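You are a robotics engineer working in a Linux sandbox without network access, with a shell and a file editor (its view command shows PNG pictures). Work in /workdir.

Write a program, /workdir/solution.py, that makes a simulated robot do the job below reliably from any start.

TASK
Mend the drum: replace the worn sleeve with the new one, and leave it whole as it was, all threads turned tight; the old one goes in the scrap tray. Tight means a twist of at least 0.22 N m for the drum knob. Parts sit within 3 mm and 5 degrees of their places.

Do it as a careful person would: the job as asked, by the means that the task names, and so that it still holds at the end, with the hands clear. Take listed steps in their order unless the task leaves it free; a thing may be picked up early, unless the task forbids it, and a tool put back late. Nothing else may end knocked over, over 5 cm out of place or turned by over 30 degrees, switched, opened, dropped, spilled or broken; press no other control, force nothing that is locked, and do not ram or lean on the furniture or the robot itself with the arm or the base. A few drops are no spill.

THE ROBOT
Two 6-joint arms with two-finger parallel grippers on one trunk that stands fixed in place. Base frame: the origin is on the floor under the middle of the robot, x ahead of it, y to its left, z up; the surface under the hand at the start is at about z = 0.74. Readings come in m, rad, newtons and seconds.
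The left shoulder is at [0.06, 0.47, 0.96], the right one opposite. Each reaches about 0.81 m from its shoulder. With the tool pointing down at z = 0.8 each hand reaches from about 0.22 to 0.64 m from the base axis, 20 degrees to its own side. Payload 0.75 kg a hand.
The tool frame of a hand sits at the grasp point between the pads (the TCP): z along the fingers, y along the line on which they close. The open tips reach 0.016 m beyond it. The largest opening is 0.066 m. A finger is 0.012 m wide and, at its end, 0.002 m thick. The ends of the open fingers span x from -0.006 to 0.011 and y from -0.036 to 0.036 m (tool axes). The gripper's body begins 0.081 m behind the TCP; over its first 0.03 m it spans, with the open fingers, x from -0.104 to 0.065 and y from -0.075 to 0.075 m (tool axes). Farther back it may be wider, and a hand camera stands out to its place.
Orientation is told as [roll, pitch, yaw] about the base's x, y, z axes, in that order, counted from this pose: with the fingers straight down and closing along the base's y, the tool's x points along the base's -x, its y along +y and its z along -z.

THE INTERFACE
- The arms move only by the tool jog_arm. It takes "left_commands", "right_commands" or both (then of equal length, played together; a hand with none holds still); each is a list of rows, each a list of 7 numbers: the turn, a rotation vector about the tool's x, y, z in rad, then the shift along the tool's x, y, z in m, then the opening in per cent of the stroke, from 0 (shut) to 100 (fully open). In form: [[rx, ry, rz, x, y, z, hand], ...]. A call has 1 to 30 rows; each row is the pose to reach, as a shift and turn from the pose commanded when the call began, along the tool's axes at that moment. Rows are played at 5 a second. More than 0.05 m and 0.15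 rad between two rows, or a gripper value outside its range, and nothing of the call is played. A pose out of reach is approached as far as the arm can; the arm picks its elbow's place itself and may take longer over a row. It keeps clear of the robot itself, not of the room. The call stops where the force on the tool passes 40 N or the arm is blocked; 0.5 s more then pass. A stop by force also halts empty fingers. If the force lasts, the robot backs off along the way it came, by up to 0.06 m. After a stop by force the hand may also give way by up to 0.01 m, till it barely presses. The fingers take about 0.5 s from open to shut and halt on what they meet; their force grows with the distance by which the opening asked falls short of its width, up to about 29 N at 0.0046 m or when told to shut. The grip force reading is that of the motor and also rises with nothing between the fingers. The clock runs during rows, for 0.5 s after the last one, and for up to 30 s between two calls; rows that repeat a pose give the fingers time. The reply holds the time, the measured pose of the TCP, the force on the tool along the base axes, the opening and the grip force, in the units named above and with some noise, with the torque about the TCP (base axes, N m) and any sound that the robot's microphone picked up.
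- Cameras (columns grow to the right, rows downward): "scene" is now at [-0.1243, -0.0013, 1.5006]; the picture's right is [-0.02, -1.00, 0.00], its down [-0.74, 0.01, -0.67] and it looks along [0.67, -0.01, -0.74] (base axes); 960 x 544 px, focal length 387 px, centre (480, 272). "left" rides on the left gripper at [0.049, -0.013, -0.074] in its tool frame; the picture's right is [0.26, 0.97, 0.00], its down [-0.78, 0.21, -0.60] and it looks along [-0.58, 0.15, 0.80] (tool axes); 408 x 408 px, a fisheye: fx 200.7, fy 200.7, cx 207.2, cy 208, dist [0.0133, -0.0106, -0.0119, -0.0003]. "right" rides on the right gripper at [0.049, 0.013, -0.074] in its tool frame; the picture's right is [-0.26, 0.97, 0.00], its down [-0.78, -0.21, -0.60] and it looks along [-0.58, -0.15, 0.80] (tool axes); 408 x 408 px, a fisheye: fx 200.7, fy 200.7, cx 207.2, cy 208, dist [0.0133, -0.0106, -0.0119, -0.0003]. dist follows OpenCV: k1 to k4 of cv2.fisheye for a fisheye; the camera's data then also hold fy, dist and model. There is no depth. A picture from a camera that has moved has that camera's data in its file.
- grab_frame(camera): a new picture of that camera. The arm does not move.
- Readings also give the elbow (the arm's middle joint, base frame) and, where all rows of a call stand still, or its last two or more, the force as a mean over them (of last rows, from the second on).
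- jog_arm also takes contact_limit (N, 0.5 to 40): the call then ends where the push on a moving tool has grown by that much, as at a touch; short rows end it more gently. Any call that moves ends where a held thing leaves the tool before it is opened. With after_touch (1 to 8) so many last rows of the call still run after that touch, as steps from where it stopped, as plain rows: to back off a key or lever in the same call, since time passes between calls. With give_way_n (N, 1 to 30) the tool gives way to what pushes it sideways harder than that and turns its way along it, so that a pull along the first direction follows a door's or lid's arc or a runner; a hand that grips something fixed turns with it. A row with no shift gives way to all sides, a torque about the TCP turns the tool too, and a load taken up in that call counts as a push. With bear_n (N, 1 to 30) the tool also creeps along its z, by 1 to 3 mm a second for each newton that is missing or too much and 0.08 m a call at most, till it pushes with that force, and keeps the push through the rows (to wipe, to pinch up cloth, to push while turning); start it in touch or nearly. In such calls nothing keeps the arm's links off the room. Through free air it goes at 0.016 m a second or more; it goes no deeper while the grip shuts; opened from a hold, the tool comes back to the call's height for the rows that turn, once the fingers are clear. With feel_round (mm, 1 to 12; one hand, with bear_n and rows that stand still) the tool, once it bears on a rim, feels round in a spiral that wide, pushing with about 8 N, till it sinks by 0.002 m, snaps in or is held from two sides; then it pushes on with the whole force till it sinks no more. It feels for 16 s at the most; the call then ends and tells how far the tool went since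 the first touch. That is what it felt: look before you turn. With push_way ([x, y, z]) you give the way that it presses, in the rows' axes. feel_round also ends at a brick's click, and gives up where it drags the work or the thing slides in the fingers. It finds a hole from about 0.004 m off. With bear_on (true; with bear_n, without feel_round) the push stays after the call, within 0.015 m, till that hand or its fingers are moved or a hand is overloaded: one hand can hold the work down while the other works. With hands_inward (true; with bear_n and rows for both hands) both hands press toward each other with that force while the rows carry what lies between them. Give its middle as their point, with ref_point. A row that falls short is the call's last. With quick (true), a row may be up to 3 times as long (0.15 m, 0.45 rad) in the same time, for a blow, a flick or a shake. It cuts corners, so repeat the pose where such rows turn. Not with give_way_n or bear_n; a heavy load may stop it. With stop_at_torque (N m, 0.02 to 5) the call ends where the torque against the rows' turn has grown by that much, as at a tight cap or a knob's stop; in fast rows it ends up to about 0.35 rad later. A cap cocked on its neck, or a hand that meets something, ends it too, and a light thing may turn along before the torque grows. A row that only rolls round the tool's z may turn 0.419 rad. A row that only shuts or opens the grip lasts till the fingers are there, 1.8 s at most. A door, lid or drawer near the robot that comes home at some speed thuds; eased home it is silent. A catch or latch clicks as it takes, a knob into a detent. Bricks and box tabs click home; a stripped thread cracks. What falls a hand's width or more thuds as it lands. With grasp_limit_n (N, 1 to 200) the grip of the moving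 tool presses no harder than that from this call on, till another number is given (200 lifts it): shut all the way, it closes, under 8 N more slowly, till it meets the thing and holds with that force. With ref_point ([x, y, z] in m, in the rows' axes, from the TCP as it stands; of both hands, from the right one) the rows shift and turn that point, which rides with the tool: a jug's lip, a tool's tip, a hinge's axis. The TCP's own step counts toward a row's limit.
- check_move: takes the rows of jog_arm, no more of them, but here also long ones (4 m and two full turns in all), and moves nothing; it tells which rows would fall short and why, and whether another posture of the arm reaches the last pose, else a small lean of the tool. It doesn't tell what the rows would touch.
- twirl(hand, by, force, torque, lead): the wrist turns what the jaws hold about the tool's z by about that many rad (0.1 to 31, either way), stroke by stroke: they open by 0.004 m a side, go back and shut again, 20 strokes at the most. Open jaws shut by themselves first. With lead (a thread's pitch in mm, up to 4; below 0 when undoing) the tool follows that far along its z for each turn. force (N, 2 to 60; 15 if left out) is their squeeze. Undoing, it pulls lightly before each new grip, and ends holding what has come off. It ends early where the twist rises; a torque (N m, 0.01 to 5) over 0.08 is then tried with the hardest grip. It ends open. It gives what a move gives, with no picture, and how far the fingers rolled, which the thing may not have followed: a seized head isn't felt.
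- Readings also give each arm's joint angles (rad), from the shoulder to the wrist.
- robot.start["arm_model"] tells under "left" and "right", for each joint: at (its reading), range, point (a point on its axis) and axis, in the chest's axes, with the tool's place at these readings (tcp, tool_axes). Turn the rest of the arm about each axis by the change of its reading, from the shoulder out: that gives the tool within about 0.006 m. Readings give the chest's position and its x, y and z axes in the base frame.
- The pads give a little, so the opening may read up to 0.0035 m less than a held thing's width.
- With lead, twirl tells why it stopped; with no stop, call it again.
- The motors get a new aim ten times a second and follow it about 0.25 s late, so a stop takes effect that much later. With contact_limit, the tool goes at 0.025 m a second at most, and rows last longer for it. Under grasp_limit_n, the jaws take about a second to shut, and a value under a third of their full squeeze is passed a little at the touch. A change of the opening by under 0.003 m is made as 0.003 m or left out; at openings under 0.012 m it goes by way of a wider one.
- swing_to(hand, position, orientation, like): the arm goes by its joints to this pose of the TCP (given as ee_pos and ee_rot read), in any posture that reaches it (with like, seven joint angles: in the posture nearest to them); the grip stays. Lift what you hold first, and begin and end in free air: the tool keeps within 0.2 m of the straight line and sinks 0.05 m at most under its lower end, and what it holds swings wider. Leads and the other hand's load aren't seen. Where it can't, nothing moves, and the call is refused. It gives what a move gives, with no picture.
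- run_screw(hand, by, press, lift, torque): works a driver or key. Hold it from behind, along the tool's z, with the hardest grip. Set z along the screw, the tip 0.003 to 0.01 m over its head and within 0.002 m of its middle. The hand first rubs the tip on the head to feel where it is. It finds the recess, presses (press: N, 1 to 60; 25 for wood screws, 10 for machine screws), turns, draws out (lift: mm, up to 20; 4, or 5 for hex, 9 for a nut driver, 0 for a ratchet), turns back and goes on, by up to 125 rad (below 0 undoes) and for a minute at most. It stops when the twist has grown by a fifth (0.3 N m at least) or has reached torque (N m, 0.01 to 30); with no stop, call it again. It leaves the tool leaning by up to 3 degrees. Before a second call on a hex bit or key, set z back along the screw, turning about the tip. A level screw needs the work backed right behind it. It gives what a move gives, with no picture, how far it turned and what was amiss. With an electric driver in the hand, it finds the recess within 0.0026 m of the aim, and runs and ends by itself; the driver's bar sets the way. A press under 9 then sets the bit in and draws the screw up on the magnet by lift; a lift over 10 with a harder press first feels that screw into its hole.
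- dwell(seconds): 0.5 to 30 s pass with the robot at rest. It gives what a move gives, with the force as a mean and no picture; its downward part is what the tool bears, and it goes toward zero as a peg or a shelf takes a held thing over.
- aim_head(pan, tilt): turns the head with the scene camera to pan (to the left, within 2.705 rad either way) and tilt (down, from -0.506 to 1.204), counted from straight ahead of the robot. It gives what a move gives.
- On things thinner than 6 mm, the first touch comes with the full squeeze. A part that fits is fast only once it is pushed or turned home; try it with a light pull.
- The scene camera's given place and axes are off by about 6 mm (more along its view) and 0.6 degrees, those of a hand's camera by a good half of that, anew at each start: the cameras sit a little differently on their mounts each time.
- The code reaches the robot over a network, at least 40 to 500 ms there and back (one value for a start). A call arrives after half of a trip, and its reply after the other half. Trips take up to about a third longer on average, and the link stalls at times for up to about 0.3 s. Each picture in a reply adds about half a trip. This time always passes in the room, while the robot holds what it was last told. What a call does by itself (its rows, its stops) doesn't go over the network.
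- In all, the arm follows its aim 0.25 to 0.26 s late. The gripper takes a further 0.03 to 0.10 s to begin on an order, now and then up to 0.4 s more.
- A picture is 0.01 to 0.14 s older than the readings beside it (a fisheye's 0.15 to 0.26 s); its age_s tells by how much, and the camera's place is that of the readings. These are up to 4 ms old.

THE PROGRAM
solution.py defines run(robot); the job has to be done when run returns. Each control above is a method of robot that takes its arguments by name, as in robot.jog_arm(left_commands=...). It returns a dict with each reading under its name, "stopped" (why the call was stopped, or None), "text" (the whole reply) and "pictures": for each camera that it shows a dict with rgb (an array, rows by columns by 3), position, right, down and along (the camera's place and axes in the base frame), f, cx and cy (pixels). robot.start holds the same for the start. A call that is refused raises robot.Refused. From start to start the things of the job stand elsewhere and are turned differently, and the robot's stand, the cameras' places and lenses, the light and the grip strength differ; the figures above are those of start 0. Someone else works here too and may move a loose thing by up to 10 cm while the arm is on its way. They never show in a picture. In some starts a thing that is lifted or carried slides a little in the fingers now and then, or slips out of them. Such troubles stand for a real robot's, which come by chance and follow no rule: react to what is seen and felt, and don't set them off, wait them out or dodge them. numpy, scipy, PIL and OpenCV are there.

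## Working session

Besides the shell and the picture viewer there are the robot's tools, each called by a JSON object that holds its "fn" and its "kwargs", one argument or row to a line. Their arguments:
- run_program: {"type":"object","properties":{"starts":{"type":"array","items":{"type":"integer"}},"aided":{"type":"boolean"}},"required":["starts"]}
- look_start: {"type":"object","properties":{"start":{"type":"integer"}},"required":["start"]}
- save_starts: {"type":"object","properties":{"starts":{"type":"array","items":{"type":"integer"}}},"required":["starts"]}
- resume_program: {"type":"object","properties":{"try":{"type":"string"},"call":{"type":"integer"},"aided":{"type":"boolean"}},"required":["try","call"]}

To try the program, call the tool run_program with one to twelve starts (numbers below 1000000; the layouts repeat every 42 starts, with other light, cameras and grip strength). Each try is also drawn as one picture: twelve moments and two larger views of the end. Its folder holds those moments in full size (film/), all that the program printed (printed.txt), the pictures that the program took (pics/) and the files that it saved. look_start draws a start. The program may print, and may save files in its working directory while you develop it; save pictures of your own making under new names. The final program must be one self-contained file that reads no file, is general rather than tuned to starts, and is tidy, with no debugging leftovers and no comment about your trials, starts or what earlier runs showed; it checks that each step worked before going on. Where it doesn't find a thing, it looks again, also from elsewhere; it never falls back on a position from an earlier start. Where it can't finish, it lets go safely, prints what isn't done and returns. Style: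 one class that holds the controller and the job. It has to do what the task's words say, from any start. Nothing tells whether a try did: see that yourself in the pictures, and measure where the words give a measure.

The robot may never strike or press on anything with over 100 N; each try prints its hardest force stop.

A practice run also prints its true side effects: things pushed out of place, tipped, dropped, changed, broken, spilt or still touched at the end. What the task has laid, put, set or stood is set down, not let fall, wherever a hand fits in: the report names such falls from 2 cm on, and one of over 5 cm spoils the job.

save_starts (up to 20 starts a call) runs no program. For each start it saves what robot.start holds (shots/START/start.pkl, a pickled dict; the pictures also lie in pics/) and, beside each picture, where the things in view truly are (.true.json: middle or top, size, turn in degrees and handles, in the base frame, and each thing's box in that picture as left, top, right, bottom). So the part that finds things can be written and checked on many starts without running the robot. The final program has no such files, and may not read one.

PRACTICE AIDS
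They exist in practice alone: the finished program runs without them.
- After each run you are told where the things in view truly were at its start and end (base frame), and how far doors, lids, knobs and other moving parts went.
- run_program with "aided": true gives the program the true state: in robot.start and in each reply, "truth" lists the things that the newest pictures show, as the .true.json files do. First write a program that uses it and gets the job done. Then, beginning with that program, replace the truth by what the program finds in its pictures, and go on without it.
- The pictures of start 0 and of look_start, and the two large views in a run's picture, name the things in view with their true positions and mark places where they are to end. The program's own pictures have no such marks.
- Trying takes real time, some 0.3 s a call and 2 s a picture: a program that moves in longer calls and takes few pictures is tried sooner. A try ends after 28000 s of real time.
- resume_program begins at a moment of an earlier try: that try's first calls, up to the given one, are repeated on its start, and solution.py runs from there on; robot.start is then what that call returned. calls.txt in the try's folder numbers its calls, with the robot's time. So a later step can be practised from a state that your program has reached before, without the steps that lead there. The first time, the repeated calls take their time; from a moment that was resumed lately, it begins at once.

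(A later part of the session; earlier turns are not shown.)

```bash
cd /workdir && awk '$1<=75' runs/026_start62/notes.txt | grep -v TRUTH | cut -c1-170; echo; awk '$1>=625 && $1<=712' runs/026_start62/notes.txt | grep -v TRUTH | cut -c1-170
```

```text
2 t1 mount [-0.905  1.04  -0.912 -0.115  1.642 -3.703] 0.9571428571428572
4 t3 mount [-1.445 -0.279  0.627  0.958 -2.025 -3.321] 0.9857142857142858
15 t22 TROUBLE LookupError('the mat is nowhere to be seen') ['attempt', 'get_ready']
18 t24 mount [-1.389  1.267 -0.431 -0.276  0.952 -1.602] 0.9428571428571428
20 t26 mount [-1.238 -0.519  0.358  1.241 -3.237 -3.855] 1.0
29 t37 TROUBLE LookupError('the mat is nowhere to be seen') ['attempt', 'get_ready']
32 t40 mount [-1.417  1.277 -0.434  0.179  1.269 -1.843] 0.9285714285714286
34 t41 mount [-1.214 -0.544  0.386  1.293 -3.278 -4.23 ] 1.0
42 t50   pic14 m0.50 post [461.6  18.5 758. ] q0.69 true [0.438, 0.014, 0.816] -58.0 0
42 t50   pic14 m0.50 scrap tray [ 509.8 -139.6  762.4] q0.88 true [0.488, -0.146, 0.764] -90.0 0
42 t50   pic14 m0.50 new sleeve [519.8 392.3 757.4] q0.63 true [0.489, 0.386, 0.769] 28.0 0
52 t74   pic17 m0.58 post [456.2 -47.6 759.2] q0.78 true [0.438, 0.014, 0.816] -58.0 0
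52 t74   pic17 m0.58 knob [453.1 -48.  879.8] q0.70 true [0.438, 0.014, 0.88] -58.0 0
52 t74 TROUBLE LookupError('the knob has to be taken another way') ['attempt', 'unscrew', 'close_in']
57 t87   pic18 m0.65 post [458.4 -44.5 759.6] q0.76 true [0.438, 0.014, 0.816] -58.0 0
57 t87   pic18 m0.65 knob [457.9 -44.7 881.5] q0.88 true [0.438, 0.014, 0.88] -58.0 0
60 t91   pic19 m0.46 post [458.8 -44.3 760.1] q0.76 true [0.438, 0.014, 0.816] -58.0 0
60 t91   pic19 m0.46 knob [458.9 -44.2 881.1] q0.87 true [0.438, 0.014, 0.88] -58.0 0
65 t96   pic20 m0.29 post [459.1 -44.1 760.5] q0.78 true [0.438, 0.014, 0.816] -58.0 0
65 t96   pic20 m0.29 knob [459.1 -44.  881.4] q0.85 true [0.438, 0.014, 0.88] -58.0 0
72 t106 crack [458.  -46.5 891.4] [ 9.5 18. ] roll 0.377 w 0.0352 Fz 14.8 Tz -0.17

625 t1053 work 0.0000 [464.3 -47.1 880.5] [34.3 19.3] roll -0.298 w 0.0531 Fz 7.0 Tz -0.07 load-post [  0.7  -0.2 864.5]
630 t1061   pic118 m0.57 post [467.4 -44.7 758.7] q0.81 true [0.448, 0.016, 0.816] -49.0 0
630 t1061   pic118 m0.57 flange [467.  -45.5 864.7] q0.98 true [0.448, 0.016, 0.864] -31.0 0
630 t1061 ONPOST flange 0.0019368222796507378 0.0008902195968587917 0.984375
632 t1063   pic119 m0.38 post [470.8  23.3 758. ] q0.76 true [0.448, 0.016, 0.816] -49.0 0
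632 t1063 PLAN knob post right 0.75 None
635 t1070   pic120 m0.20 knob [ 396.8 -156.   760.4] q0.83 true [0.377, -0.094, 0.761] -120.0 0
638 t1076   pic121 m0.16 knob [ 397.4 -155.3  760.1] q0.73 true [0.377, -0.094, 0.761] -120.0 0
641 t1079   pic122 m0.17 knob [ 397.3 -155.4  760.8] q0.69 true [0.377, -0.094, 0.761] -120.0 0
645 t1084   pic123 m0.13 knob [ 406.6 -182.5  761.6] q0.31 true [0.377, -0.094, 0.761] -120.0 0
645 t1084 TROUBLE LookupError('the knob is not where it was') ['attempt', 'screw', 'bring', 'pick', 'locate']
652 t1100   pic125 m0.48 knob [ 396.5 -155.6  760.3] q0.76 true [0.377, -0.094, 0.761] -120.0 0
652 t1100 FIND [ 0.399 -0.089  0.759] 0.8657304048538208 0.0
654 t1103 PLAN knob post right 0.0 [ 0.344 -0.055  0.761]
657 t1108   pic127 m0.30 knob [ 398.1 -153.1  759.5] q0.92 true [0.377, -0.094, 0.761] -120.0 0
660 t1113   pic128 m0.19 knob [ 396.2 -155.2  761.1] q0.87 true [0.377, -0.094, 0.761] -120.0 0
664 t1120   pic129 m0.09 knob [ 396.7 -155.1  760.9] q0.78 true [0.377, -0.094, 0.761] -120.0 0
666 t1125 gripped knob [ 396.8 -155.9  772.7] [ 0.  -0.1] roll 0.306 w 0.0352 Fz 8.5 Tz -0.04
669 t1128   pic130 m0.07 knob [ 396.9 -154.3  780.5] q0.81 true [0.378, -0.094, 0.781] -120.0 0 held [-1.1 -0.3 11.9] [ 0.2 -0.2]
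672 t1135   pic131 m0.24 knob [343.8 -56.4 777.8] q0.71 true [0.325, 0.004, 0.779] -124.0 3 held [-0.7 -0.3 12.9] [-2.9  0.1]
673 t1137 down [344.6 -55.5 773.3] [1.5 2.9] roll -0.000 w 0.0352 Fz -6.5 Tz -0.02 load-post [-125.2  -77.8  760.5]
677 t1142   pic132 m0.30 knob [345.4 -54.5 760.3] q0.80 true [0.326, 0.006, 0.761] -124.0 0
679 t1144   pic133 m0.32 knob [348.2  13.9 760.7] q0.65 true [0.326, 0.006, 0.761] -124.0 0
679 t1144 PLAN knob post left 0.15 None
684 t1159   pic134 m0.31 knob [344.9 -55.4 760.4] q0.73 true [0.326, 0.006, 0.761] -124.0 0
687 t1164   pic135 m0.29 knob [345.4 -54.2 760.5] q0.95 true [0.326, 0.006, 0.761] -124.0 0
690 t1168   pic136 m0.26 knob [345.1 -54.3 761.1] q0.88 true [0.326, 0.006, 0.761] -124.0 0
694 t1173   pic137 m0.24 knob [345.4 -54.4 760.7] q0.73 true [0.326, 0.006, 0.761] -124.0 0
700 t1181 gripped knob [345.  -51.6 770. ] [ 3.3 -7.6] roll -0.052 w 0.0352 Fz 8.0 Tz 0.06
703 t1184   pic138 m0.21 knob [346.4 -53.1 781.4] q0.75 true [0.328, 0.007, 0.782] -124.0 0 held [-0.9  0.   9.5] [-8.5 -0. ]
706 t1190   pic139 m0.39 knob [471.8  25.3 903.4] q0.50 true [0.453, 0.086, 0.902] -107.0 1 held [-0.8  0.1  9.4] [-8.7 -0.3]
706 t1190   pic139 m0.39 post [466.7 -45.5 760. ] q0.60 true [0.448, 0.016, 0.816] -49.0 0
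706 t1190 TROUBLE LookupError('the place for the knob is out of reach') ['attempt', 'screw', 'bring', 'put_on', 'hover']
710 t1194   pic140 m0.45 knob [471.3  26.6 927.5] q0.46 true [0.453, 0.087, 0.926] -107.0 0 held [-0.6  0.   9.1] [-8.9 -0.3]
```

```bash
cd /workdir; ls; wc -l src/*; cat src/0_head.py src/3_vision.py
```

```text
__pycache__
build.sh
dev
pics
runs
shots
solution.py
src
src_014
src_015
start0
v
  212 src/0_head.py
   94 src/1_kin.py
  134 src/2_motion.py
  283 src/3_vision.py
  194 src/4_plan.py
  403 src/5_job.py
   47 src/9_dev.py
 1367 total
"""Replace the worn sleeve of a sanding drum that stands on its setting post."""
from types import SimpleNamespace as Bag

import cv2
import numpy as np
from scipy.spatial.transform import Rotation

UP = np.array([0.0, 0.0, 1.0])
FLAT = np.array([1.0, 1.0, 0.0])
DOWN = np.diag([-1.0, 1.0, -1.0])       # the tool's axes with the fingers straight down
JOINTS = [0, 1, 3, 4, 5, 6]             # the readings that belong to real joints
STROKE = 0.066
TABLE_Z = 0.74
MAT_Z = 0.75
MAT_HALF = np.array([0.1627, 0.338])
TRAVEL_Z = MAT_Z + 0.19                 # from here on a held part clears the post
SPINDLE_Z = MAT_Z + 0.132
CLEAR_Z = SPINDLE_Z + 0.012
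TRAY_HALF = np.array([0.06, 0.05])
TRAY_FLOOR = 0.004
PITCH = 0.0015
TIGHT = 0.47                            # the twist to read, in N m: the 0.22 asked for, friction and a margin
EASY = 0.004                            # the margin of reach and of room that is sought
LEANS = (0.0, 0.15, 0.3, 0.45, 0.6, 0.75, 0.9)
RIGHTING_LEANS = (-0.3, 0.45, -0.45, 0.6, -0.15, 0.3, -0.6, 0.15)

# Points on the open fingers, their rail, the bracket ahead of it and the camera behind it, in the tool's frame.
HAND = np.array([[0.003 + edge * x, side * y, z] for side in (-1, 1) for edge in (-1, 1)
                 for x, y, z in ((0.007, 0.036, 0.016), (0.014, 0.047, -0.01), (0.022, 0.06, -0.04))]
                + [[x, y, -0.079] for x in (-0.036, 0.0, 0.036) for y in np.linspace(-0.075, 0.075, 9)]
                + [[x, y, z] for y in (-0.025, 0.0, 0.025)
                   for x, z in ((-0.104, -0.095), (-0.082, -0.09), (-0.06, -0.09), (0.05, -0.07), (0.068, -0.075))])
# Balls that cover a finger: the place along the tool's z, and the radius.
FINGER = ((0.006, 0.008), (-0.012, 0.016), (-0.036, 0.026), (-0.06, 0.032))

# Middle and half range of each colour as (ln R/G, ln B/G, ln G), counted from the mat's colour, and whether it glares.
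TINTS = {
    "mat": (0.0, 0.0, -0.2, 0.08, 0.08, 0.9, 0),
    "grey": (0.1, 0.13, 0.1, 0.08, 0.07, 0.8, 1),
    "alloy": (0.12, 0.11, 0.35, 0.08, 0.07, 0.55, 1),
    "dark": (0.14, 0.09, -0.75, 0.09, 0.09, 0.7, 0),
    "yellow": (0.24, -0.46, 0.1, 0.28, 0.4, 1.1, 1),
    "red": (0.72, -0.1, -0.9, 0.36, 0.2, 1.4, 0),
    "blue": (-0.19, 0.42, -0.6, 0.2, 0.2, 1.3, 0),
    "tan": (0.24, -0.12, -0.4, 0.12, 0.14, 0.8, 0),
}
GLARE = np.float32([0, 0, 3])           # stands for the colour of what is too bright for the camera


def turn(vector):
    return Rotation.from_rotvec(vector).as_matrix()


def turn_of(matrix):
    return Rotation.from_matrix(matrix).as_rotvec()


def unit(v):
    return v / (np.linalg.norm(v, axis=-1, keepdims=True) + 1e-12)


def size(v):
    return np.linalg.norm(v, axis=-1)


def lean_of(up):
    """The tool's lean at which this direction in its frame points up."""
    return np.arctan2(-up[0], -up[2])


def apart(a, b):
    return size((a - b) * FLAT)


def margin(box, half, points):
    """How far points lie inside a rectangle."""
    return (half - np.abs((points - box.p) @ box.R[:, :2])).min(-1)


def wrap(angle, period=2 * np.pi):
    return (angle + period / 2) % period - period / 2


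def grid(*ticks):
    return np.stack(np.meshgrid(*ticks), -1).reshape(-1, len(ticks))


def ring(radius, z, count=48, lobes=0.0):
    angle = np.arange(count) * 2 * np.pi / count
    radius = radius + lobes * np.cos(6 * angle)
    return np.c_[radius * np.cos(angle), radius * np.sin(angle), np.full(count, z)]


def oblong(half, z, step):
    corners = np.c_[np.array([[1, 1], [-1, 1], [-1, -1], [1, -1], [1, 1]]) * half, np.full(5, z)]
    return np.vstack([np.linspace(a, b, int(size(b - a) / step), endpoint=False) for a, b in zip(corners, corners[1:])])


def rim(points, face, tint):
    """Edge points round a loop; face is 1 for a top edge, -1 for a bottom edge, 0 if it is always seen."""
    along = unit(np.roll(points, -1, 0) - np.roll(points, 1, 0))
    return np.c_[points, along, np.cross(along, UP), np.tile(np.r_[face * UP, TINTS[tint]], (len(points), 1))]


def flank(points, heights, tint):
    """Edge points on a wall, seen where the wall turns out of sight."""
    out = np.cross(unit(np.roll(points, -1, 0) - points), UP)
    rest = np.c_[0 * out + UP, out, np.roll(out, 1, 0), np.tile(TINTS[tint], (len(points), 1))]
    return np.vstack([np.c_[points + UP * z, rest] for z in heights])


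def outline(*edges):
    points, along, wall, face, tint = np.split(np.vstack(edges), [3, 6, 9, 12], 1)
    return Bag(points=points, along=along, wall=wall, face=face, tint=tint)


def likeness(tint, colours):
    middle, span, glares = np.split(np.float32(tint), [3, 6], -1)
    near = 1 / (1 + np.square(np.square((colours - middle) / span)).sum(-1))
    return np.where(colours[..., 2] == GLARE[2], glares[..., 0], near)


def make_thing(name, radius, upright, *toppled, seat=None, **figures):
    """A thing and the ways in which it can lie. Each way tells its shape about its middle, and:

    half: the middle's height; period: the turn that repeats it; pinch: how far over the middle the pads take it;
    width: their opening then; tilt: its turn away from upright; righting: the turn that tips it back;
    tipped: how much higher its middle is after that.
    Of a part of the drum, seat is the middle's height on the post, rest that to which it slides by itself,
    and entry that where it first meets the post.
    Its place is "post", "mat", "tray", "hand", "lost", or "astray" if it has been found again.
    """
    upright = dict(dict(tilt=0.0, righting=0.0, tipped=0.0, period=0.0), **upright)
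    return Bag(name=name, radius=radius, lies=[upright] + [dict(upright, **lie) for lie in toppled], **upright,
               seat=seat, **figures, p=UP * (seat or upright["half"]), R=np.eye(3), place="mat")


def turns_of(thing):
    """Turns about the vertical that cover all the looks of a thing, lying as it does."""
    yaws = np.arange(0, max(thing.period - 0.1, 0.1), max(np.pi / 12, thing.period / 16))
    return [turn(UP * yaw) @ turn([thing.tilt, 0, 0]) for yaw in yaws]


def make_post():
    return make_thing("post", 0.062, dict(
        half=0.01, edges=outline(rim(ring(0.0618, 0.0, 72), 0, "grey")),
        patches=[(ring(0.057, 0.001, 24), "grey"), (ring(0.018, 0.1, 12), "dark")]))


def make_tray():
    return make_thing("scrap tray", size(TRAY_HALF), dict(
        half=0.014, period=np.pi, edges=outline(rim(oblong(TRAY_HALF, 0.014, 0.006), 0, "grey")),
        patches=[(np.vstack([oblong(TRAY_HALF - 0.004, 0.014, 0.014), ring(0.02, 0.014, 8)]), "grey")]))


def make_knob():
    star, hub = ring(0.0187, 0.0, 72, 0.0023), ring(0.011, 0.0, 36)
    upright = dict(half=0.0115, period=np.pi / 3, pinch=0.001, width=0.0353,
                   edges=outline(rim(star + UP * 0.0115, 1, "dark"), rim(star, -1, "dark"),
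                                 rim(ring(0.0076, 0.0127, 36), 0, "yellow")),
                   patches=[(ring(0.017, 0.01, 24, 0.0023), "dark"), (ring(0.004, 0.0127, 6), "yellow")])
    toppled = dict(width=0.04, pinch=-0.003,
                   edges=outline(rim(star + UP * 0.0055, 1, "dark"), rim(star - UP * 0.007, -1, "dark"),
                                 rim(hub - UP * 0.0175, -1, "dark"), flank(star, (-0.004, -0.001, 0.002), "dark"),
                                 flank(hub, (-0.016, -0.014, -0.012), "dark")),
                   patches=[(np.vstack([ring(0.017, z, 12, 0.0023) for z in (-0.005, 0.004)]
                                       + [ring(radius, -0.016, 8) for radius in (0.005, 0.009)]), "dark")])
    return make_thing("knob", 0.021, upright,
                      dict(tilt=0.75, righting=0.7, half=0.016, tipped=-0.004, period=2 * np.pi, width=0.039),
                      dict(toppled, tilt=np.pi / 2, righting=0.85, half=0.018, tipped=0.003, period=2 * np.pi),
                      dict(toppled, tilt=np.pi, righting=1.35, half=0.0055, tipped=0.015, pinch=0.002, width=0.0353),
                      seat=0.1305, rest=0.139, entry=0.1435, squeeze=200)


def make_flange():
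    return make_thing("flange", 0.027, dict(
        half=0.005, pinch=0.0025, width=0.0525,
        edges=outline(rim(ring(0.0271, 0.005), 0, "alloy"), rim(ring(0.0065, 0.005, 16)[::-1], 0, "alloy")),
        patches=[(np.vstack([ring(0.0245, 0.005, 20), ring(0.014, 0.005, 8)]), "alloy")]),
        seat=0.114, rest=0.114, entry=0.137, squeeze=200)


def make_sleeve(name, tint, seat):
    outer = [rim(ring(0.0258, face * 0.019), face, tint) for face in (1, -1)]
    inner = [rim(ring(0.0239, face * 0.019, 36)[::-1], face, tint) for face in (1, -1)]
    upright = dict(half=0.019, pinch=0.002, width=0.049, edges=outline(*outer, *inner),
                   patches=[(np.vstack([ring(0.024, z, 14) for z in (-0.017, 0, 0.017)]), tint)])
    lying = dict(tilt=np.pi / 2, righting=0.85, half=0.0258, tipped=0.0055, period=np.pi, pinch=-0.004,
                 edges=outline(*outer, flank(ring(0.0258, 0.0, 24), np.linspace(-0.015, 0.015, 9), tint)))
    return make_thing(name, 0.0255, upright, lying, seat=seat, rest=seat, entry=0.128, squeeze=15)


class DrumMender:
    """The controller and the job. Places are kept in a frame that is tied to the green mat."""

    def __init__(self, robot):
        self.robot = robot
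        self.arms = [self.make_arm(name) for name in ("left", "right")]
        self.take(robot.start)
        for arm in self.arms:
            arm.aim = arm.q - self.slack(arm, arm.q)[0]
        self.mat = make_thing("mat", size(MAT_HALF), dict(
            half=0.0, period=np.pi, edges=outline(rim(oblong(MAT_HALF, 0.0, 0.011), 0, "mat"))))
        self.post, self.tray, self.knob, self.flange = make_post(), make_tray(), make_knob(), make_flange()
        self.blue = make_sleeve("blue sleeve", "blue", 0.089)
        self.worn = make_sleeve("worn sleeve", "tan", 0.051)
        self.new = make_sleeve("new sleeve", "red", 0.051)
        self.things = [self.post, self.tray, self.knob, self.flange, self.blue, self.worn, self.new]
        for thing in (self.knob, self.flange, self.blue, self.worn):
            thing.place = "post"
        self.fitter = None              # the arm that works at the post

    # ------------------------------------------------------------------ pictures

    def snap(self, camera):
        """Take a picture after a pause: it is older than its readings, and must not show the last move."""
        self.take(self.robot.dwell(seconds=0.5))
        pic = self.robot.grab_frame(camera=camera)["pictures"][camera]
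        return Bag(rgb=cv2.GaussianBlur(np.float32(pic["rgb"]) / 255, (0, 0), 0.6), p=np.array(pic["position"]),
                   R=turn(turn_of(np.array([pic["right"], pic["down"], pic["along"]]).T)),
                   f=pic["f"], centre=np.array([pic["cx"], pic["cy"]]), mat_colour=np.zeros(3, np.float32),
                   dist=np.r_[pic["dist"][::-1], 1] if "dist" in pic else None, fingers=[])

    @staticmethod
    def project(view, points, eye=None):
        p, R = eye or (view.p, view.R)
        x, y, z = np.moveaxis((points - p) @ R, -1, 0)
        if view.dist is None:
            scale = view.f / np.maximum(z, 1e-3)
        else:
            r = np.hypot(x, y) + 1e-12
            angle = np.arctan2(r, z)
            scale = view.f * angle * np.polyval(view.dist, np.minimum(angle, 1.25) ** 2) / r
        return np.stack([x * scale, y * scale], -1) + view.centre

    @staticmethod
    def sample(view, uv):
        sheet = np.resize(np.float32(uv), (uv.size // 2000 + 1, 1000, 2))
        rgb = cv2.remap(view.rgb, sheet, None, cv2.INTER_LINEAR)
        return rgb.reshape(-1, 3)[:uv.size // 2].reshape(*uv.shape[:-1], 3)

    @staticmethod
    def colours(view, rgb):
        colours = np.log(rgb + 0.02) @ np.float32([[1, 0, 0], [-1, -1, 1], [0, 1, 0]]) - view.mat_colour
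        return np.where((rgb.max(-1, keepdims=True) > 0.96) & (rgb.min(-1, keepdims=True) > 0.72), GLARE, colours)

    def colours_at(self, view, points):
        return self.colours(view, self.sample(view, self.project(view, points)))

    @staticmethod
    def is_green(colours):
        red, blue, light = np.moveaxis(colours, -1, 0)
        return (red + blue < -0.11) & (red < 0.03) & (blue < 0.12) & (light < -0.2) & (light > -2)

    def match(self, view, points, tint):
        return likeness(TINTS[tint], self.colours_at(view, points)).mean(-1)

    def fit(self, view, edges, eye_for, spread, reaches, weigh, start=0.0):
        """Lay edges on the picture. eye_for(x) is the camera's pose in their frame, spread the doubt about x.

        Each round seeks, up to its reach in pixels, the steps in colour that weigh(inside, outside) favours.
        """
        prior = np.linalg.inv(spread) if np.ndim(spread) == 2 else np.diag(np.asarray(spread) ** -2.0)
        x, each = np.zeros(len(prior)) + start, np.arange(len(edges.points))
        for reach in reaches:
            eye = eye_for(x)
            uv, ahead, beyond = (self.project(view, edges.points + 1e-4 * way, eye)
                                 for way in (0, edges.along, edges.wall + edges.face))
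            normals = unit(ahead - uv) @ [[0, 1], [-1, 0]]
            normals *= np.sign((normals * (beyond - uv)).sum(1))[:, None]
            sight = eye[0] - edges.points
            shown = (edges.wall * sight).sum(1) * (edges.face * sight).sum(1) <= 0
            shown &= unit(-sight) @ eye[1][:, 2] > 0.5

            t = np.arange(-reach - 2.5, reach + 2.51, 0.5)
            strip = self.sample(view, uv[:, None] + t[:, None] * normals[:, None])
            jump, colours = size(strip[:, 6:-4] - strip[:, 4:-6]), self.colours(view, strip)
            peak = np.pad((jump[:, 1:-1] >= jump[:, :-2]) & (jump[:, 1:-1] >= jump[:, 2:]), ((0, 0), (1, 1)))
            score = jump * peak * weigh(colours[:, :-10], colours[:, 10:])
            best = np.clip(score.argmax(1), 1, jump.shape[1] - 2)
            a, b, c = (jump[each, best + k] for k in (-1, 0, 1))
            found = shown & (score[each, best] > 0.008)
            offsets = np.where(found, t[best + 5] + 0.25 * (a - c) / np.minimum(a - 2 * b + c, -1e-6), 0)

            J = np.array([((self.project(view, edges.points, eye_for(x + nudge)) - uv) * normals).sum(1)
                          for nudge in np.eye(len(x)) * 1e-5]).T / 1e-5
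            step = np.zeros(len(x))
            for scale in np.maximum(reach * np.array([0.6, 0.4, 0.25, 0.15, 0.15]), 0.4):
                weight = found / (1 + ((J @ step - offsets) / scale) ** 2) / 0.7 ** 2
                info = J.T @ (J * weight[:, None]) + prior
                step = np.linalg.solve(info, J.T @ (weight * offsets) - prior @ x)
            x = x + step
        good = found & (np.abs(J @ step - offsets) < 1.0)
        self.last_fit = Bag(uv=uv[shown], hit=(uv + offsets[:, None] * normals)[good])  #DEV
        return Bag(x=x, doubt=np.linalg.inv(info), count=good.sum(),
                   quality=good.sum() / max(shown.sum(), 0.3 * len(shown)))

    def calibrate_mount(self, arm):
        """Find how the camera sits on the hand from the outline of the open fingers."""
        view = self.snap(arm.name)
        p, R = arm.read[1].T @ (view.p - arm.read[0]), arm.read[1].T @ view.R
        finger = np.array([[13.8, 13.4, -10], [8.5, 2.3, 16], [8.4, 0, 16], [-1, 0, 16], [-17.7, 4.6, -30]]) / 1000
        stretches = (0, np.linspace(0, 0.85, 14)), (2, np.linspace(0.25, 0.75, 5)), (3, np.linspace(0.08, 1, 16))
        points, along = [], []
        for side in (-1, 1):
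            corners = (finger + [0, arm.width / 2, 0]) * [1, side, 1]
            for k, shares in stretches:
                points += [corners[k] + share * (corners[k + 1] - corners[k]) for share in shares]
                along += [side * unit(corners[k + 1] - corners[k])] * len(shares)
        points, along = np.array(points), np.array(along)
        edges = Bag(points=points, along=along, wall=unit(np.cross(along, p - points)), face=0 * along)

        def eye_for(x):
            return p + x[:3], turn(x[3:]) @ R

        def is_finger(inside, outside):
            return (inside[..., 2] < np.minimum(-0.65, outside[..., 2] - 0.15)) * (1 - 0.8 * self.is_green(inside))

        result = self.fit(view, edges, eye_for, [0.003] * 3 + [0.006] * 3, (18, 14, 10, 7, 4, 3), is_finger)
        arm.mount = eye_for(result.x)
        self.note("mount", result.x * 1e3, result.quality)  #DEV
        return result.quality > 0.7

    def learn_mat_colour(self, view):
        spots = grid(np.linspace(-0.9, 0.9, 14), np.linspace(-0.9, 0.9, 28)) * MAT_HALF @ self.mat.R[:, :2].T
        colours = self.colours_at(view, self.mat.p + spots)
        green = self.is_green(colours)
        if green.sum() < 12:
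            raise LookupError("the mat is out of sight")
        view.mat_colour = np.median(colours[green], 0)

    def fit_mat(self, view, camera_for, spread):
        """Correct the camera's pose, camera_for(x), by the mat's rim; x is a shift and a turn."""
        def eye_for(x):
            p, R = camera_for(x)
            return (p - self.mat.p) @ self.mat.R, self.mat.R.T @ R

        def is_rim(inside, outside):
            return (likeness(TINTS["mat"], inside) > 0.4) & (outside[..., 2] > inside[..., 2] + 0.2)

        def rim_share(x):
            view.p, view.R = camera_for(x)
            return is_rim(self.colours_at(view, inner), self.colours_at(view, outer)).mean()

        def fit_from(start):
            p = camera_for(start)[0]
            sight = unit(border - p)
            clear = np.all([size(np.cross(sight, thing.p - p)) > thing.radius + 0.02 for thing in self.things], 0)
            return self.fit(view, self.mat.edges, eye_for, spread, (10, 6, 4, 3),
                            lambda inside, outside: clear[:, None] & is_rim(inside, outside), start)

        inner, border, outer = (self.mat.p + (self.mat.edges.points + shift * self.mat.edges.wall) @ self.mat.R.T
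                                for shift in (-0.012, 0, 0.012))
        starts = [np.zeros(6)]
        view.p, view.R = camera_for(starts[0])
        self.learn_mat_colour(view)
        if np.diag(spread)[3:].max() > 0.015 ** 2:
            starts = sorted(grid(*[[0]] * 3, *[np.linspace(-0.125, 0.125, 11)] * 3), key=rim_share)[-10:]
        result = max(map(fit_from, starts), key=lambda result: result.count)
        view.p, view.R = camera_for(result.x)
        view.fit = result  #DEV
        return result

    def look(self, arm):
        """A picture from the hand. What the mat's rim tells of the hand's true pose goes into the arm's model."""
        view = self.snap(arm.name)
        basis = self.error_basis(arm, arm.q)
        expected = basis @ arm.bias
        spread = basis @ arm.doubt @ basis.T + np.diag(np.r_[[0.0007] * 3, [0.003] * 3] ** 2)

        def camera_for(x):
            R = turn((expected + x)[3:]) @ arm.read[1]
            return arm.read[0] + (expected + x)[:3] + R @ arm.mount[0], R @ arm.mount[1]

        result = self.fit_mat(view, camera_for, spread)
        gain = arm.doubt @ basis.T @ np.linalg.inv(spread)
        arm.bias = arm.bias + gain @ result.x
        arm.doubt = arm.doubt - gain @ (spread - result.doubt) @ gain.T
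        arm.play = expected + result.x - basis @ arm.bias
        p, R = self.pose(arm)
        view.arm = arm
        view.fingers = [(p + R @ [0, side * (arm.width / 2 + 0.7 * radius), z], radius)
                        for side in (-1, 1) for z, radius in FINGER]
        return view

    def plumb(self, arm):
        """The knob sits right over the post's foot: a lean just seen between them is an error of the arm's model."""
        basis = self.error_basis(arm, arm.q)
        miss = (arm.play[3:] + np.cross(unit(self.knob.p - self.post.p), UP))[:2]
        tilt = basis[3:5]
        gain = arm.doubt @ tilt.T @ np.linalg.inv(tilt @ arm.doubt @ tilt.T + 0.005 ** 2 * np.eye(2))
        arm.bias, arm.doubt = arm.bias + gain @ miss, arm.doubt - gain @ tilt @ arm.doubt
        arm.play = arm.play - basis @ gain @ miss

    def survey(self):
        """A picture from the head."""
        view = self.snap("scene")
        p, R = view.p, view.R
        self.fit_mat(view, lambda x: (p + x[:3], turn(x[3:]) @ R), np.diag(np.repeat([0.008, 0.012], 3) ** 2))
        return view

    def find_mat(self, pan, tilt):
        """Find the mat by its far edge and its ends, as the robot's stand may hide the near edge."""
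        self.take(self.robot.aim_head(pan=pan, tilt=tilt))
        view = self.snap("scene")
        xs, ys = np.arange(0.05, 0.85, 0.002), np.arange(-0.75, 0.75, 0.002)
        spots = grid(xs, ys, [MAT_Z]).reshape(len(ys), len(xs), 3)
        green = self.is_green(cv2.blur(self.colours_at(view, spots), (3, 3)))
        _, labels = cv2.connectedComponents(cv2.morphologyEx(np.uint8(green), cv2.MORPH_OPEN, np.ones((4, 4))))
        if not labels.any():
            return False
        patch = spots[labels == np.bincount(labels[labels > 0]).argmax()]
        R = min((turn(UP * yaw) for yaw in np.arange(-0.5, 0.5, 0.005)), key=lambda R: np.ptp(patch @ R[:, 1]))
        if abs(np.ptp(patch @ R[:, 1]) - 2 * MAT_HALF[1]) > 0.04:
            return False
        p = R @ ((patch @ R).max(0) - np.r_[MAT_HALF, 0])
        fit = self.refine(view, self.mat, p, R, [0.02, 0.02, 0, 0, 0, 0.05], weigh=lambda inside, outside: (
            self.is_green(inside) & (outside[..., 2] > inside[..., 2] + 0.25)))
        self.mat.p, self.mat.R = fit.p, fit.R
        return True

    def resting(self, thing, spots):
        """Where the thing's middle is if it rests at these spots."""
        ground = np.where(margin(self.mat, MAT_HALF, spots) > 0, MAT_Z, TABLE_Z)
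        if thing.seat:
            off = apart(spots, self.post.p)
            ground = np.select([off < 0.025, off < self.post.radius, margin(self.tray, TRAY_HALF, spots) > 0],
                               MAT_Z + np.array([thing.entry - thing.half, self.post.half, TRAY_FLOOR]), ground)
        return spots * FLAT + np.multiply.outer(ground + thing.half, UP)

    def search(self, view, thing, spots, R):
        """How well the picture suits the thing at each of these spots: its colours there, and others around it."""
        middles, patches = spots[:, None], thing.patches
        if thing.name == "post":
            patches = patches + [(points + UP * (part.seat - thing.half), tint)
                                 for part in self.things if part.place == "post" for points, tint in part.patches]
        scores = [self.match(view, middles + points @ R.T, tint) for points, tint in patches]
        if thing.name == "post":
            scores = [scores[0]] + [np.max(scores[1:], 0)] * 2
        sight = unit(middles - view.p)
        across = unit(np.cross(sight, view.R[:, 0]))
        halo = ring(np.hypot(thing.radius, thing.lies[0]["half"]) + 0.007, 0, 16)
        halo = middles + halo[:, :1] * across + halo[:, 1:2] * np.cross(sight, across)
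        score = np.exp(np.log(np.add(scores, 0.05)).mean(0)) * (1 - 0.8 * self.match(view, halo, patches[0][1]))
        if thing.name in ("knob", "flange"):
            lookalikes = [(self.on_post(height), 0.02) for height in (0.01, 0.035, 0.06, 0.09, 0.115)]
            lookalikes += [(self.tray.p, 0.06)] + view.fingers * (thing.name == "knob")
            score *= 1 - 0.5 * np.any([size(np.cross(sight[:, 0], p - view.p)) < reach for p, reach in lookalikes], 0)
        elif thing.name == "scrap tray":
            score *= apart(spots, self.post.p) > 0.09
        return score * np.clip(1 + 20 * margin(self.mat, MAT_HALF, spots), 0.8 if thing.seat else 0.2, 1)

    def refine(self, view, thing, p, R, spread, reaches=(8, 4, 2.5), weigh=None):
        """Fit the thing's edges near a pose; spread is the doubt about its shift and turn."""
        def eye_for(x):
            axes = turn(x[3:]) @ R
            return (view.p - p - x[:3]) @ axes, axes.T @ view.R

        def by_tint(inside, outside):
            tint = thing.edges.tint[:, None]
            return (likeness(tint, inside) > 0.25) * (1.2 - likeness(tint, outside))

        spread = np.maximum(np.multiply(spread, [1] * 5 + [thing.period > 0]), 1e-5)
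        result = self.fit(view, thing.edges, eye_for, spread, reaches, weigh or by_tint)
        return Bag(p=p + result.x[:3], R=turn(result.x[3:]) @ R, quality=result.quality, lie={})

    def candidates(self, view, thing, spots, spread):
        """Fits of the thing, lying as it does, from the best of these spots and of its turns."""
        turns, spots = turns_of(thing), self.resting(thing, spots)
        scores = np.array([self.search(view, thing, spots, R) for R in turns])
        for _ in range(3 + len(turns)):
            k, spot = np.unravel_index(scores.argmax(), scores.shape)
            if scores[k, spot] < 0.2:
                return
            scores[k, size(spots - spots[spot]) < thing.radius] = 0
            fit = self.refine(view, thing, spots[spot], turns[k], spread)
            fit.score = self.search(view, thing, fit.p[None], fit.R)[0]
            sight = view.p - fit.p
            fit.p = fit.p + sight / sight[2] * max(spots[spot, 2] - 0.002 - fit.p[2], 0)
            if min(fit.quality, fit.score) > 0.2 and abs(np.arccos(np.clip(fit.R[2, 2], -1, 1)) - thing.tilt) < 0.38:
                yield fit

    def detect(self, view, thing, around, span):
        """The best fit of the thing within span of a place, or None. A part that has fallen may lie in any way."""
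        step, fallen = min(thing.radius / 6, 0.005), bool(thing.seat) and thing.place in ("lost", "astray")
        ticks = np.arange(-int(span / step), int(span / step) + 1) * step
        spots = self.resting(thing, around + grid(ticks, ticks, [0]))
        rough = self.match(view, spots[:, None] + ring(0.7 * thing.radius, 0, 10), thing.patches[0][1])
        spots = spots[np.argsort(rough + 0.3 * (margin(self.mat, MAT_HALF, spots) > -0.03) * (rough > 0.2))[-3000:]]
        spread = [step, step, 0.003, 0.06 * fallen, 0.06 * fallen, 0.15]
        fits = [Bag(**dict(vars(fit), lie=lie)) for lie in thing.lies[:None if fallen else 1]
                for fit in self.candidates(view, Bag(**dict(vars(thing), **lie)), spots, spread)]
        self.all_fits = fits  #DEV
        return max(fits, key=lambda fit: fit.quality + fit.score + 0.1 * (fit.lie["tilt"] == thing.tilt), default=None)
```

```bash
cd /workdir; cat src/4_plan.py; cat dev/off.py; cat dev/ed.py; cat build.sh
```

```text
    # ------------------------------------------------------------------ keeping track of the things

    def on_post(self, height):
        return self.post.p + UP * (height - self.post.half)

    def height(self, p):
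        return (p - self.on_post(0))[2]

    def record(self, thing, fit):
        if thing is self.post:
            for part in self.things:
                if part.place == "post":
                    part.p = fit.p + UP * (self.height(part.p) - thing.half)
        vars(thing).update(fit.lie, p=fit.p, R=fit.R)

    def best_fit(self, view, thing, poses, spread):
        fits = [self.refine(view, thing, p, R, spread, (12, 8, 4, 2.5)) for p, R in poses]
        return max(fits, key=lambda fit: fit.quality)

    def locate(self, view, thing):
        """Bring the place of a thing up to date; it may have been moved."""
        if thing.place == "post":
            self.locate(view, self.post)
            if thing is not self.knob:
                return
            fit = self.best_fit(view, thing, [(thing.p, R) for R in turns_of(thing)], [0.003] * 3 + [0, 0, 0.15])
        else:
            fit = self.refine(view, thing, self.resting(thing, thing.p), thing.R, [0.004, 0.004, 0.002, 0, 0, 0.1])
            if thing is not self.post or fit.quality < 0.55:
                fit = self.detect(view, thing, thing.p, 0.13) or fit
        self.seen(view, thing, fit)  #DEV
        if fit.quality < (0.25 if thing.place == "astray" else 0.4):
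            thing.place = "lost"
            raise LookupError(f"the {thing.name} is not where it was")
        self.record(thing, fit)
        if thing.place == "tray" and margin(self.tray, TRAY_HALF, thing.p) < 0.018:
            thing.place = "astray"
        if thing.place == "post" and fit.quality > 0.7 and self.height(thing.p) < thing.rest - 0.002:
            self.plumb(view.arm)

    def glance(self):
        """Note with the head's camera what plainly stands elsewhere on the mat."""
        view = self.survey()
        for thing in self.things:
            if thing.place == "mat" and self.search(view, thing, thing.p[None], thing.R)[0] < 0.45:
                fit = self.detect(view, thing, thing.p, 0.13)
                if fit and min(fit.quality, fit.score) > 0.55:
                    self.record(thing, fit)
                    self.seen(view, thing, fit)  #DEV

    def look_at(self, p):
        """A slanting view of a place from the nearer hand."""
        arm = self.nearer_arm(p)
        stand = p * FLAT - 0.1 * unit((p - arm.points[1]) * FLAT) + UP * TRAVEL_Z
        self.travel(arm, stand, self.attitude(arm, stand))
        return self.look(arm)

    def find_on_post(self, thing):
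        """Look whether the part is round the core or the spindle, and how high."""
        view = self.look_at(self.post.p)
        self.locate(view, self.post)
        poses = [(self.on_post(z), R) for z in np.arange(thing.seat, thing.entry, 0.008) for R in turns_of(thing)]
        fit = self.best_fit(view, thing, poses, [0.001, 0.001, 0.005, 0, 0, 0.15])
        self.seen(view, thing, fit); self.note("ONPOST", thing.name, self.height(fit.p) - thing.rest, apart(fit.p, self.post.p), fit.quality)  #DEV
        height = self.height(fit.p)
        if fit.quality > (0.45 if thing is self.knob else 0.25) and height > thing.seat - 0.005:
            thing.p = self.on_post(height if thing is self.knob or height > thing.rest + 0.007 else thing.rest)
            thing.R, thing.place = fit.R, "post"
        return thing.place == "post"

    def find(self, thing):
        """Seek a lost thing: on the post, where the head's camera suggests, where it was, and all over the mat."""
        vars(thing).update(thing.lies[0])
        if thing.seat and apart(thing.p, self.post.p) < 0.08 and self.find_on_post(thing):
            return
        self.make_way()
        hint = self.detect(self.survey(), thing, self.mat.p, 0.45)
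        sweep = self.mat.p + grid([-0.06, 0.14], [-0.28, 0, 0.28], [0]) @ self.mat.R.T
        best, merit = None, 1.05
        for p in [(hint or thing).p, thing.p, *sweep[np.argsort(size(sweep - thing.p))]]:
            if merit < 1.25 and margin(self.mat, MAT_HALF, p) > -0.15:
                view = self.look_at(p)
                fit = self.detect(view, thing, p, 0.15)
                if fit: self.seen(view, thing, fit); self.note("FIND", p, fit.score, fit.lie["tilt"])  #DEV
                if fit and fit.score > 0.5 and fit.score + fit.quality > merit:
                    best, merit = fit, fit.score + fit.quality
        if not best:
            raise RuntimeError(f"the {thing.name} is nowhere to be seen")
        self.record(thing, best)
        thing.place = "astray" if thing.seat else "mat"

    def gauge(self, arm, view):
        """Measure how the held part sits in the fingers; it may have slid down."""
        thing, (p, R) = arm.load, self.pose(arm)
        poses = [(p + R @ thing.held[0] - UP * slide, R @ thing.held[1]) for slide in (0, 0.006, 0.012)]
        fit = self.best_fit(view, thing, poses, [0.004] * 3 + [0.04] * 3)
        if fit.quality > 0.45:
            thing.held = R.T @ (fit.p - p), R.T @ fit.R
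        thing.p = p + R @ thing.held[0]
        self.seen(view, thing, fit)  #DEV

    # ------------------------------------------------------------------ planning

    def nearer_arm(self, p):
        return min(self.arms, key=lambda arm: size(arm.points[1] - p) - 0.03 * (arm is self.fitter))

    @staticmethod
    def grasp_point(thing, p, R):
        pad = np.array([0.0 if thing.period else 0.002, 0, 0.01])
        return p + UP * (thing.pinch + 0.006 * size(R[:2, 2])) - R @ pad

    def room_for(self, points, but, at_post=False):
        """The least gap between each of these points and the robot's stand, the drum and the things but one."""
        gaps = [np.maximum(points[:, 0] - 0.18, points[:, 2] - 0.835)]
        if not at_post:
            gaps += [np.maximum(apart(points, self.post.p) - radius, points[:, 2] - top)
                     for radius, top in ((0.028, SPINDLE_Z - 0.013), (0.012, SPINDLE_Z))]
        for thing in self.things:
            if thing.place not in ("post", "hand") and thing is not but:
                aside = apart(points, thing.p) - thing.radius
                if thing is self.tray:
                    aside = np.abs(margin(thing, TRAY_HALF, points))
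                gaps.append(np.maximum(aside, points[:, 2] - thing.p[2] - thing.half))
        return np.min(gaps, 0)

    def approach(self, arm, thing, p, lean, taking=False, least=-0.009):
        """Tool axes with which the arm can leave the thing at p or take it from there, or None.

        They have an easy margin of reach and of room if any have, and else the best there is, down to the least.
        """
        at_post = apart(p, self.post.p) < 0.03
        lift = max(CLEAR_Z + thing.half - p[2], 0) if at_post else 0.045
        rolls, best = np.linspace(-2.55, 2.55, 35), None
        if taking and thing.period:
            facing = thing.R @ turn(UP * np.sign(lean * thing.tilt) * np.pi / 2)
            rolls = wrap(self.roll_of(arm, p, facing), thing.period) + np.arange(-2, 3) * thing.period
        for roll in sorted(rolls[np.abs(rolls) < 2.7], key=abs):
            R = self.attitude(arm, p, roll, lean)
            tcp = self.grasp_point(thing, p, R)
            spare = min(-self.overreach(arm, tcp, R), -self.overreach(arm, tcp + UP * lift, R),
                        (self.wrist_bend(arm, tcp, R) - 0.25) / 10,
                        self.room_for(tcp + HAND @ R.T, thing, at_post).min() - 0.006)
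            if spare > EASY:
                return R
            if spare > least:
                best, least = R, spare + 0.0005
        return best

    def free_spot(self, thing, near, ways):
        """The nearest place on the mat with room for the thing that all these arms and leans serve, or None."""
        spots = grid(*[np.arange(0.04 - half, half - 0.039, 0.02) for half in MAT_HALF], [thing.half + thing.tipped])
        spots = self.mat.p + spots @ self.mat.R.T
        room = np.minimum(self.room_for(spots, thing), apart(spots, self.post.p) - 0.075)
        cramped = (room < 0.06) | np.any([apart(spots, arm.points[1]) < 0.28 for arm, _ in ways], 0)
        for spot in spots[room > 0.042][np.argsort((apart(spots, near) + cramped)[room > 0.042])]:
            if (all(self.overreach(arm, spot, self.attitude(arm, spot, 0, max(lean, 0))) < -0.015 for arm, lean in ways)
                    and all(self.approach(arm, thing, spot, lean, least=EASY) is not None for arm, lean in ways)):
                return spot
        return None

    def target(self, thing, goal):
        return self.resting(thing, self.tray.p) if goal == "tray" else self.on_post(thing.seat)

    def ways(self, thing, p, leans, taking=False):
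        """The arms and leans that serve for the thing at p, the best first. Only one arm works at the post."""
        arms = sorted(self.arms, key=lambda arm: arm is not self.fitter)[:1 if apart(p, self.post.p) < 0.03 else 2]
        for least in (EASY, -0.001, -0.006):
            ways = [(arm, lean) for lean in leans for arm in arms
                    if self.approach(arm, thing, p, lean, taking, least) is not None]
            if ways:
                return ways
        raise RuntimeError(f"there is no way within reach for the {thing.name}")

    def plan(self, thing, goal):
        """The arm and lean for the thing's next trip, and the spot on the mat where that ends, if it does."""
        if thing.tilt:
            near = self.mat.p
            trips = [((arm, lean), [(arm, lean - np.sign(lean) * thing.righting)])
                     for arm, lean in self.ways(thing, thing.p, RIGHTING_LEANS, True)]
        else:
            near = self.post.p + [-0.03, 0.12 * np.sign(self.fitter.points[1][1]), 0]
            takers, bringers = self.ways(thing, thing.p, LEANS, True), self.ways(thing, self.target(thing, goal), LEANS)
            bringers = [way for way in bringers if way[1] <= max(bringers[0][1], 0.5 if goal == "tray" else 0.35)]
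            pairs = sorted(((a, b) for a in takers for b in bringers), key=lambda pair: pair[0][1] + pair[1][1])
            for (arm, lean), (other, its_lean) in pairs:
                if goal != "mat" and arm is other and lean == its_lean:
                    return arm, lean, None
            trips = [(pair[0], pair) for pair in pairs]
        for taker, ways in trips:
            spot = self.free_spot(thing, near, ways)
            if spot is not None:
                return *taker, spot
        raise RuntimeError(f"there is no room to hand the {thing.name} on")

import sys; sys.path.insert(0,'/workdir/dev')
import glob,pickle,time,numpy as np
from lib import start,truth,dots
src=''.join(open(f).read() for f in sorted(glob.glob('/workdir/src/[0-8]_*.py')))
exec(src)
np.set_printoptions(suppress=True,linewidth=200,precision=2)
NAMES={'post':'drum setting post','scrap tray':'scrap tray','knob':'drum knob','flange':'thick alloy flange','blue sleeve':'blue fine sleeve','worn sleeve':'worn sleeve','new sleeve':'new sleeve'}
class Rb:
    def __init__(s,d): s.start=d; s.cur=d
    def grab_frame(s,camera): return s.cur
    def dwell(s,seconds): return None
    def aim_head(s,pan,tilt): return None
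class Off(DrumMender):
    def take(s,r):
        if r: super().take(r)
    def note(s,*a): s.noted=a
    def seen(s,v,t,f): s.lastseen=f
def setmat(B,T):
    m=T['sanding drum parts board'];B.mat.p=np.array([*m['centre'][:2],MAT_Z]);B.mat.R=turn(UP*np.radians(m['yaw']+90))
def pic(v,k=1): return cv2.resize((v.rgb[:,:,::-1]*255).astype(np.uint8),None,fx=k,fy=k,interpolation=cv2.INTER_CUBIC)
def draw(B,im,k=1): dots(im,B.last_fit.uv,k); dots(im,B.last_fit.hit,k,(0,0,255))
def sheet(ims,c=4):
    if not ims: return
    while len(ims)%c: ims.append(ims[0]*0)
    cv2.imwrite('/workdir/v/z.png',np.vstack([np.hstack(ims[i:i+c]) for i in range(0,len(ims),c)]))
class Run:
    def __init__(s,name):
        d=pickle.load(open(f'/workdir/runs/{name}/log.pkl','rb')); s.L=d['log']; s.r=Rb(start(0)); s.B=Off(s.r); s.B.mat.p,s.B.mat.R=d['mat']; s.M=s.L[0]['T'].get('sanding drum parts board')
    def view(s,i):
        e=s.L[i]; s.r.cur={'pictures':{'c':e['pic']}}; v=s.B.snap('c'); v.p,v.R,v.mat_colour=e['p'],e['R'],e['mat_colour']
        if e.get('arm'):
            _,q,(p,R),w=e['arm']; pc=e['pic']; Q=v.R@np.array([pc['right'],pc['down'],pc['along']]); p=v.p+Q@(p-pc['position']); R=Q@R
            v.fingers=[(p + R @ [0, side * (w / 2 + 0.7 * radius), z], radius) for side in (-1, 1) for z, radius in ((0.006, 0.008), (-0.012, 0.016), (-0.036, 0.026), (-0.06, 0.032))]
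        return v
    def true(s,i,th):
        t=s.L[i]['T'][NAMES[th.name]]; Q=s.B.mat.R@turn(-UP*np.radians(s.M['yaw']+90))
        return s.B.mat.p+Q@(np.array(t['centre'])-np.r_[s.M['centre'][:2],MAT_Z]),Q@turn(UP*np.radians(t['yaw'] or 0))
H,K,M,V,P,J,D=['/workdir/src/'+n+'.py' for n in '0_head 1_kin 2_motion 3_vision 4_plan 5_job 9_dev'.split()]
def sub(p,a,b):
    s=open(p).read(); assert a in s,(p,a); open(p,'w').write(s.replace(a,b))
def between(p,a,b,new):
    s=open(p).read(); i=s.index(a); j=s.index(b,i) if b else len(s); open(p,'w').write(s[:i]+new+s[j:])
#!/bin/bash
cd /workdir
if [ "$1" = final ]; then (cat src/[0-8]_*.py | grep -v '#DEV'; printf '\n\ndef run(robot):\n    DrumMender(robot).mend()\n') > solution.py; else cat src/[0-9]_*.py > solution.py; fi
python -m py_compile solution.py && wc -l solution.py
```

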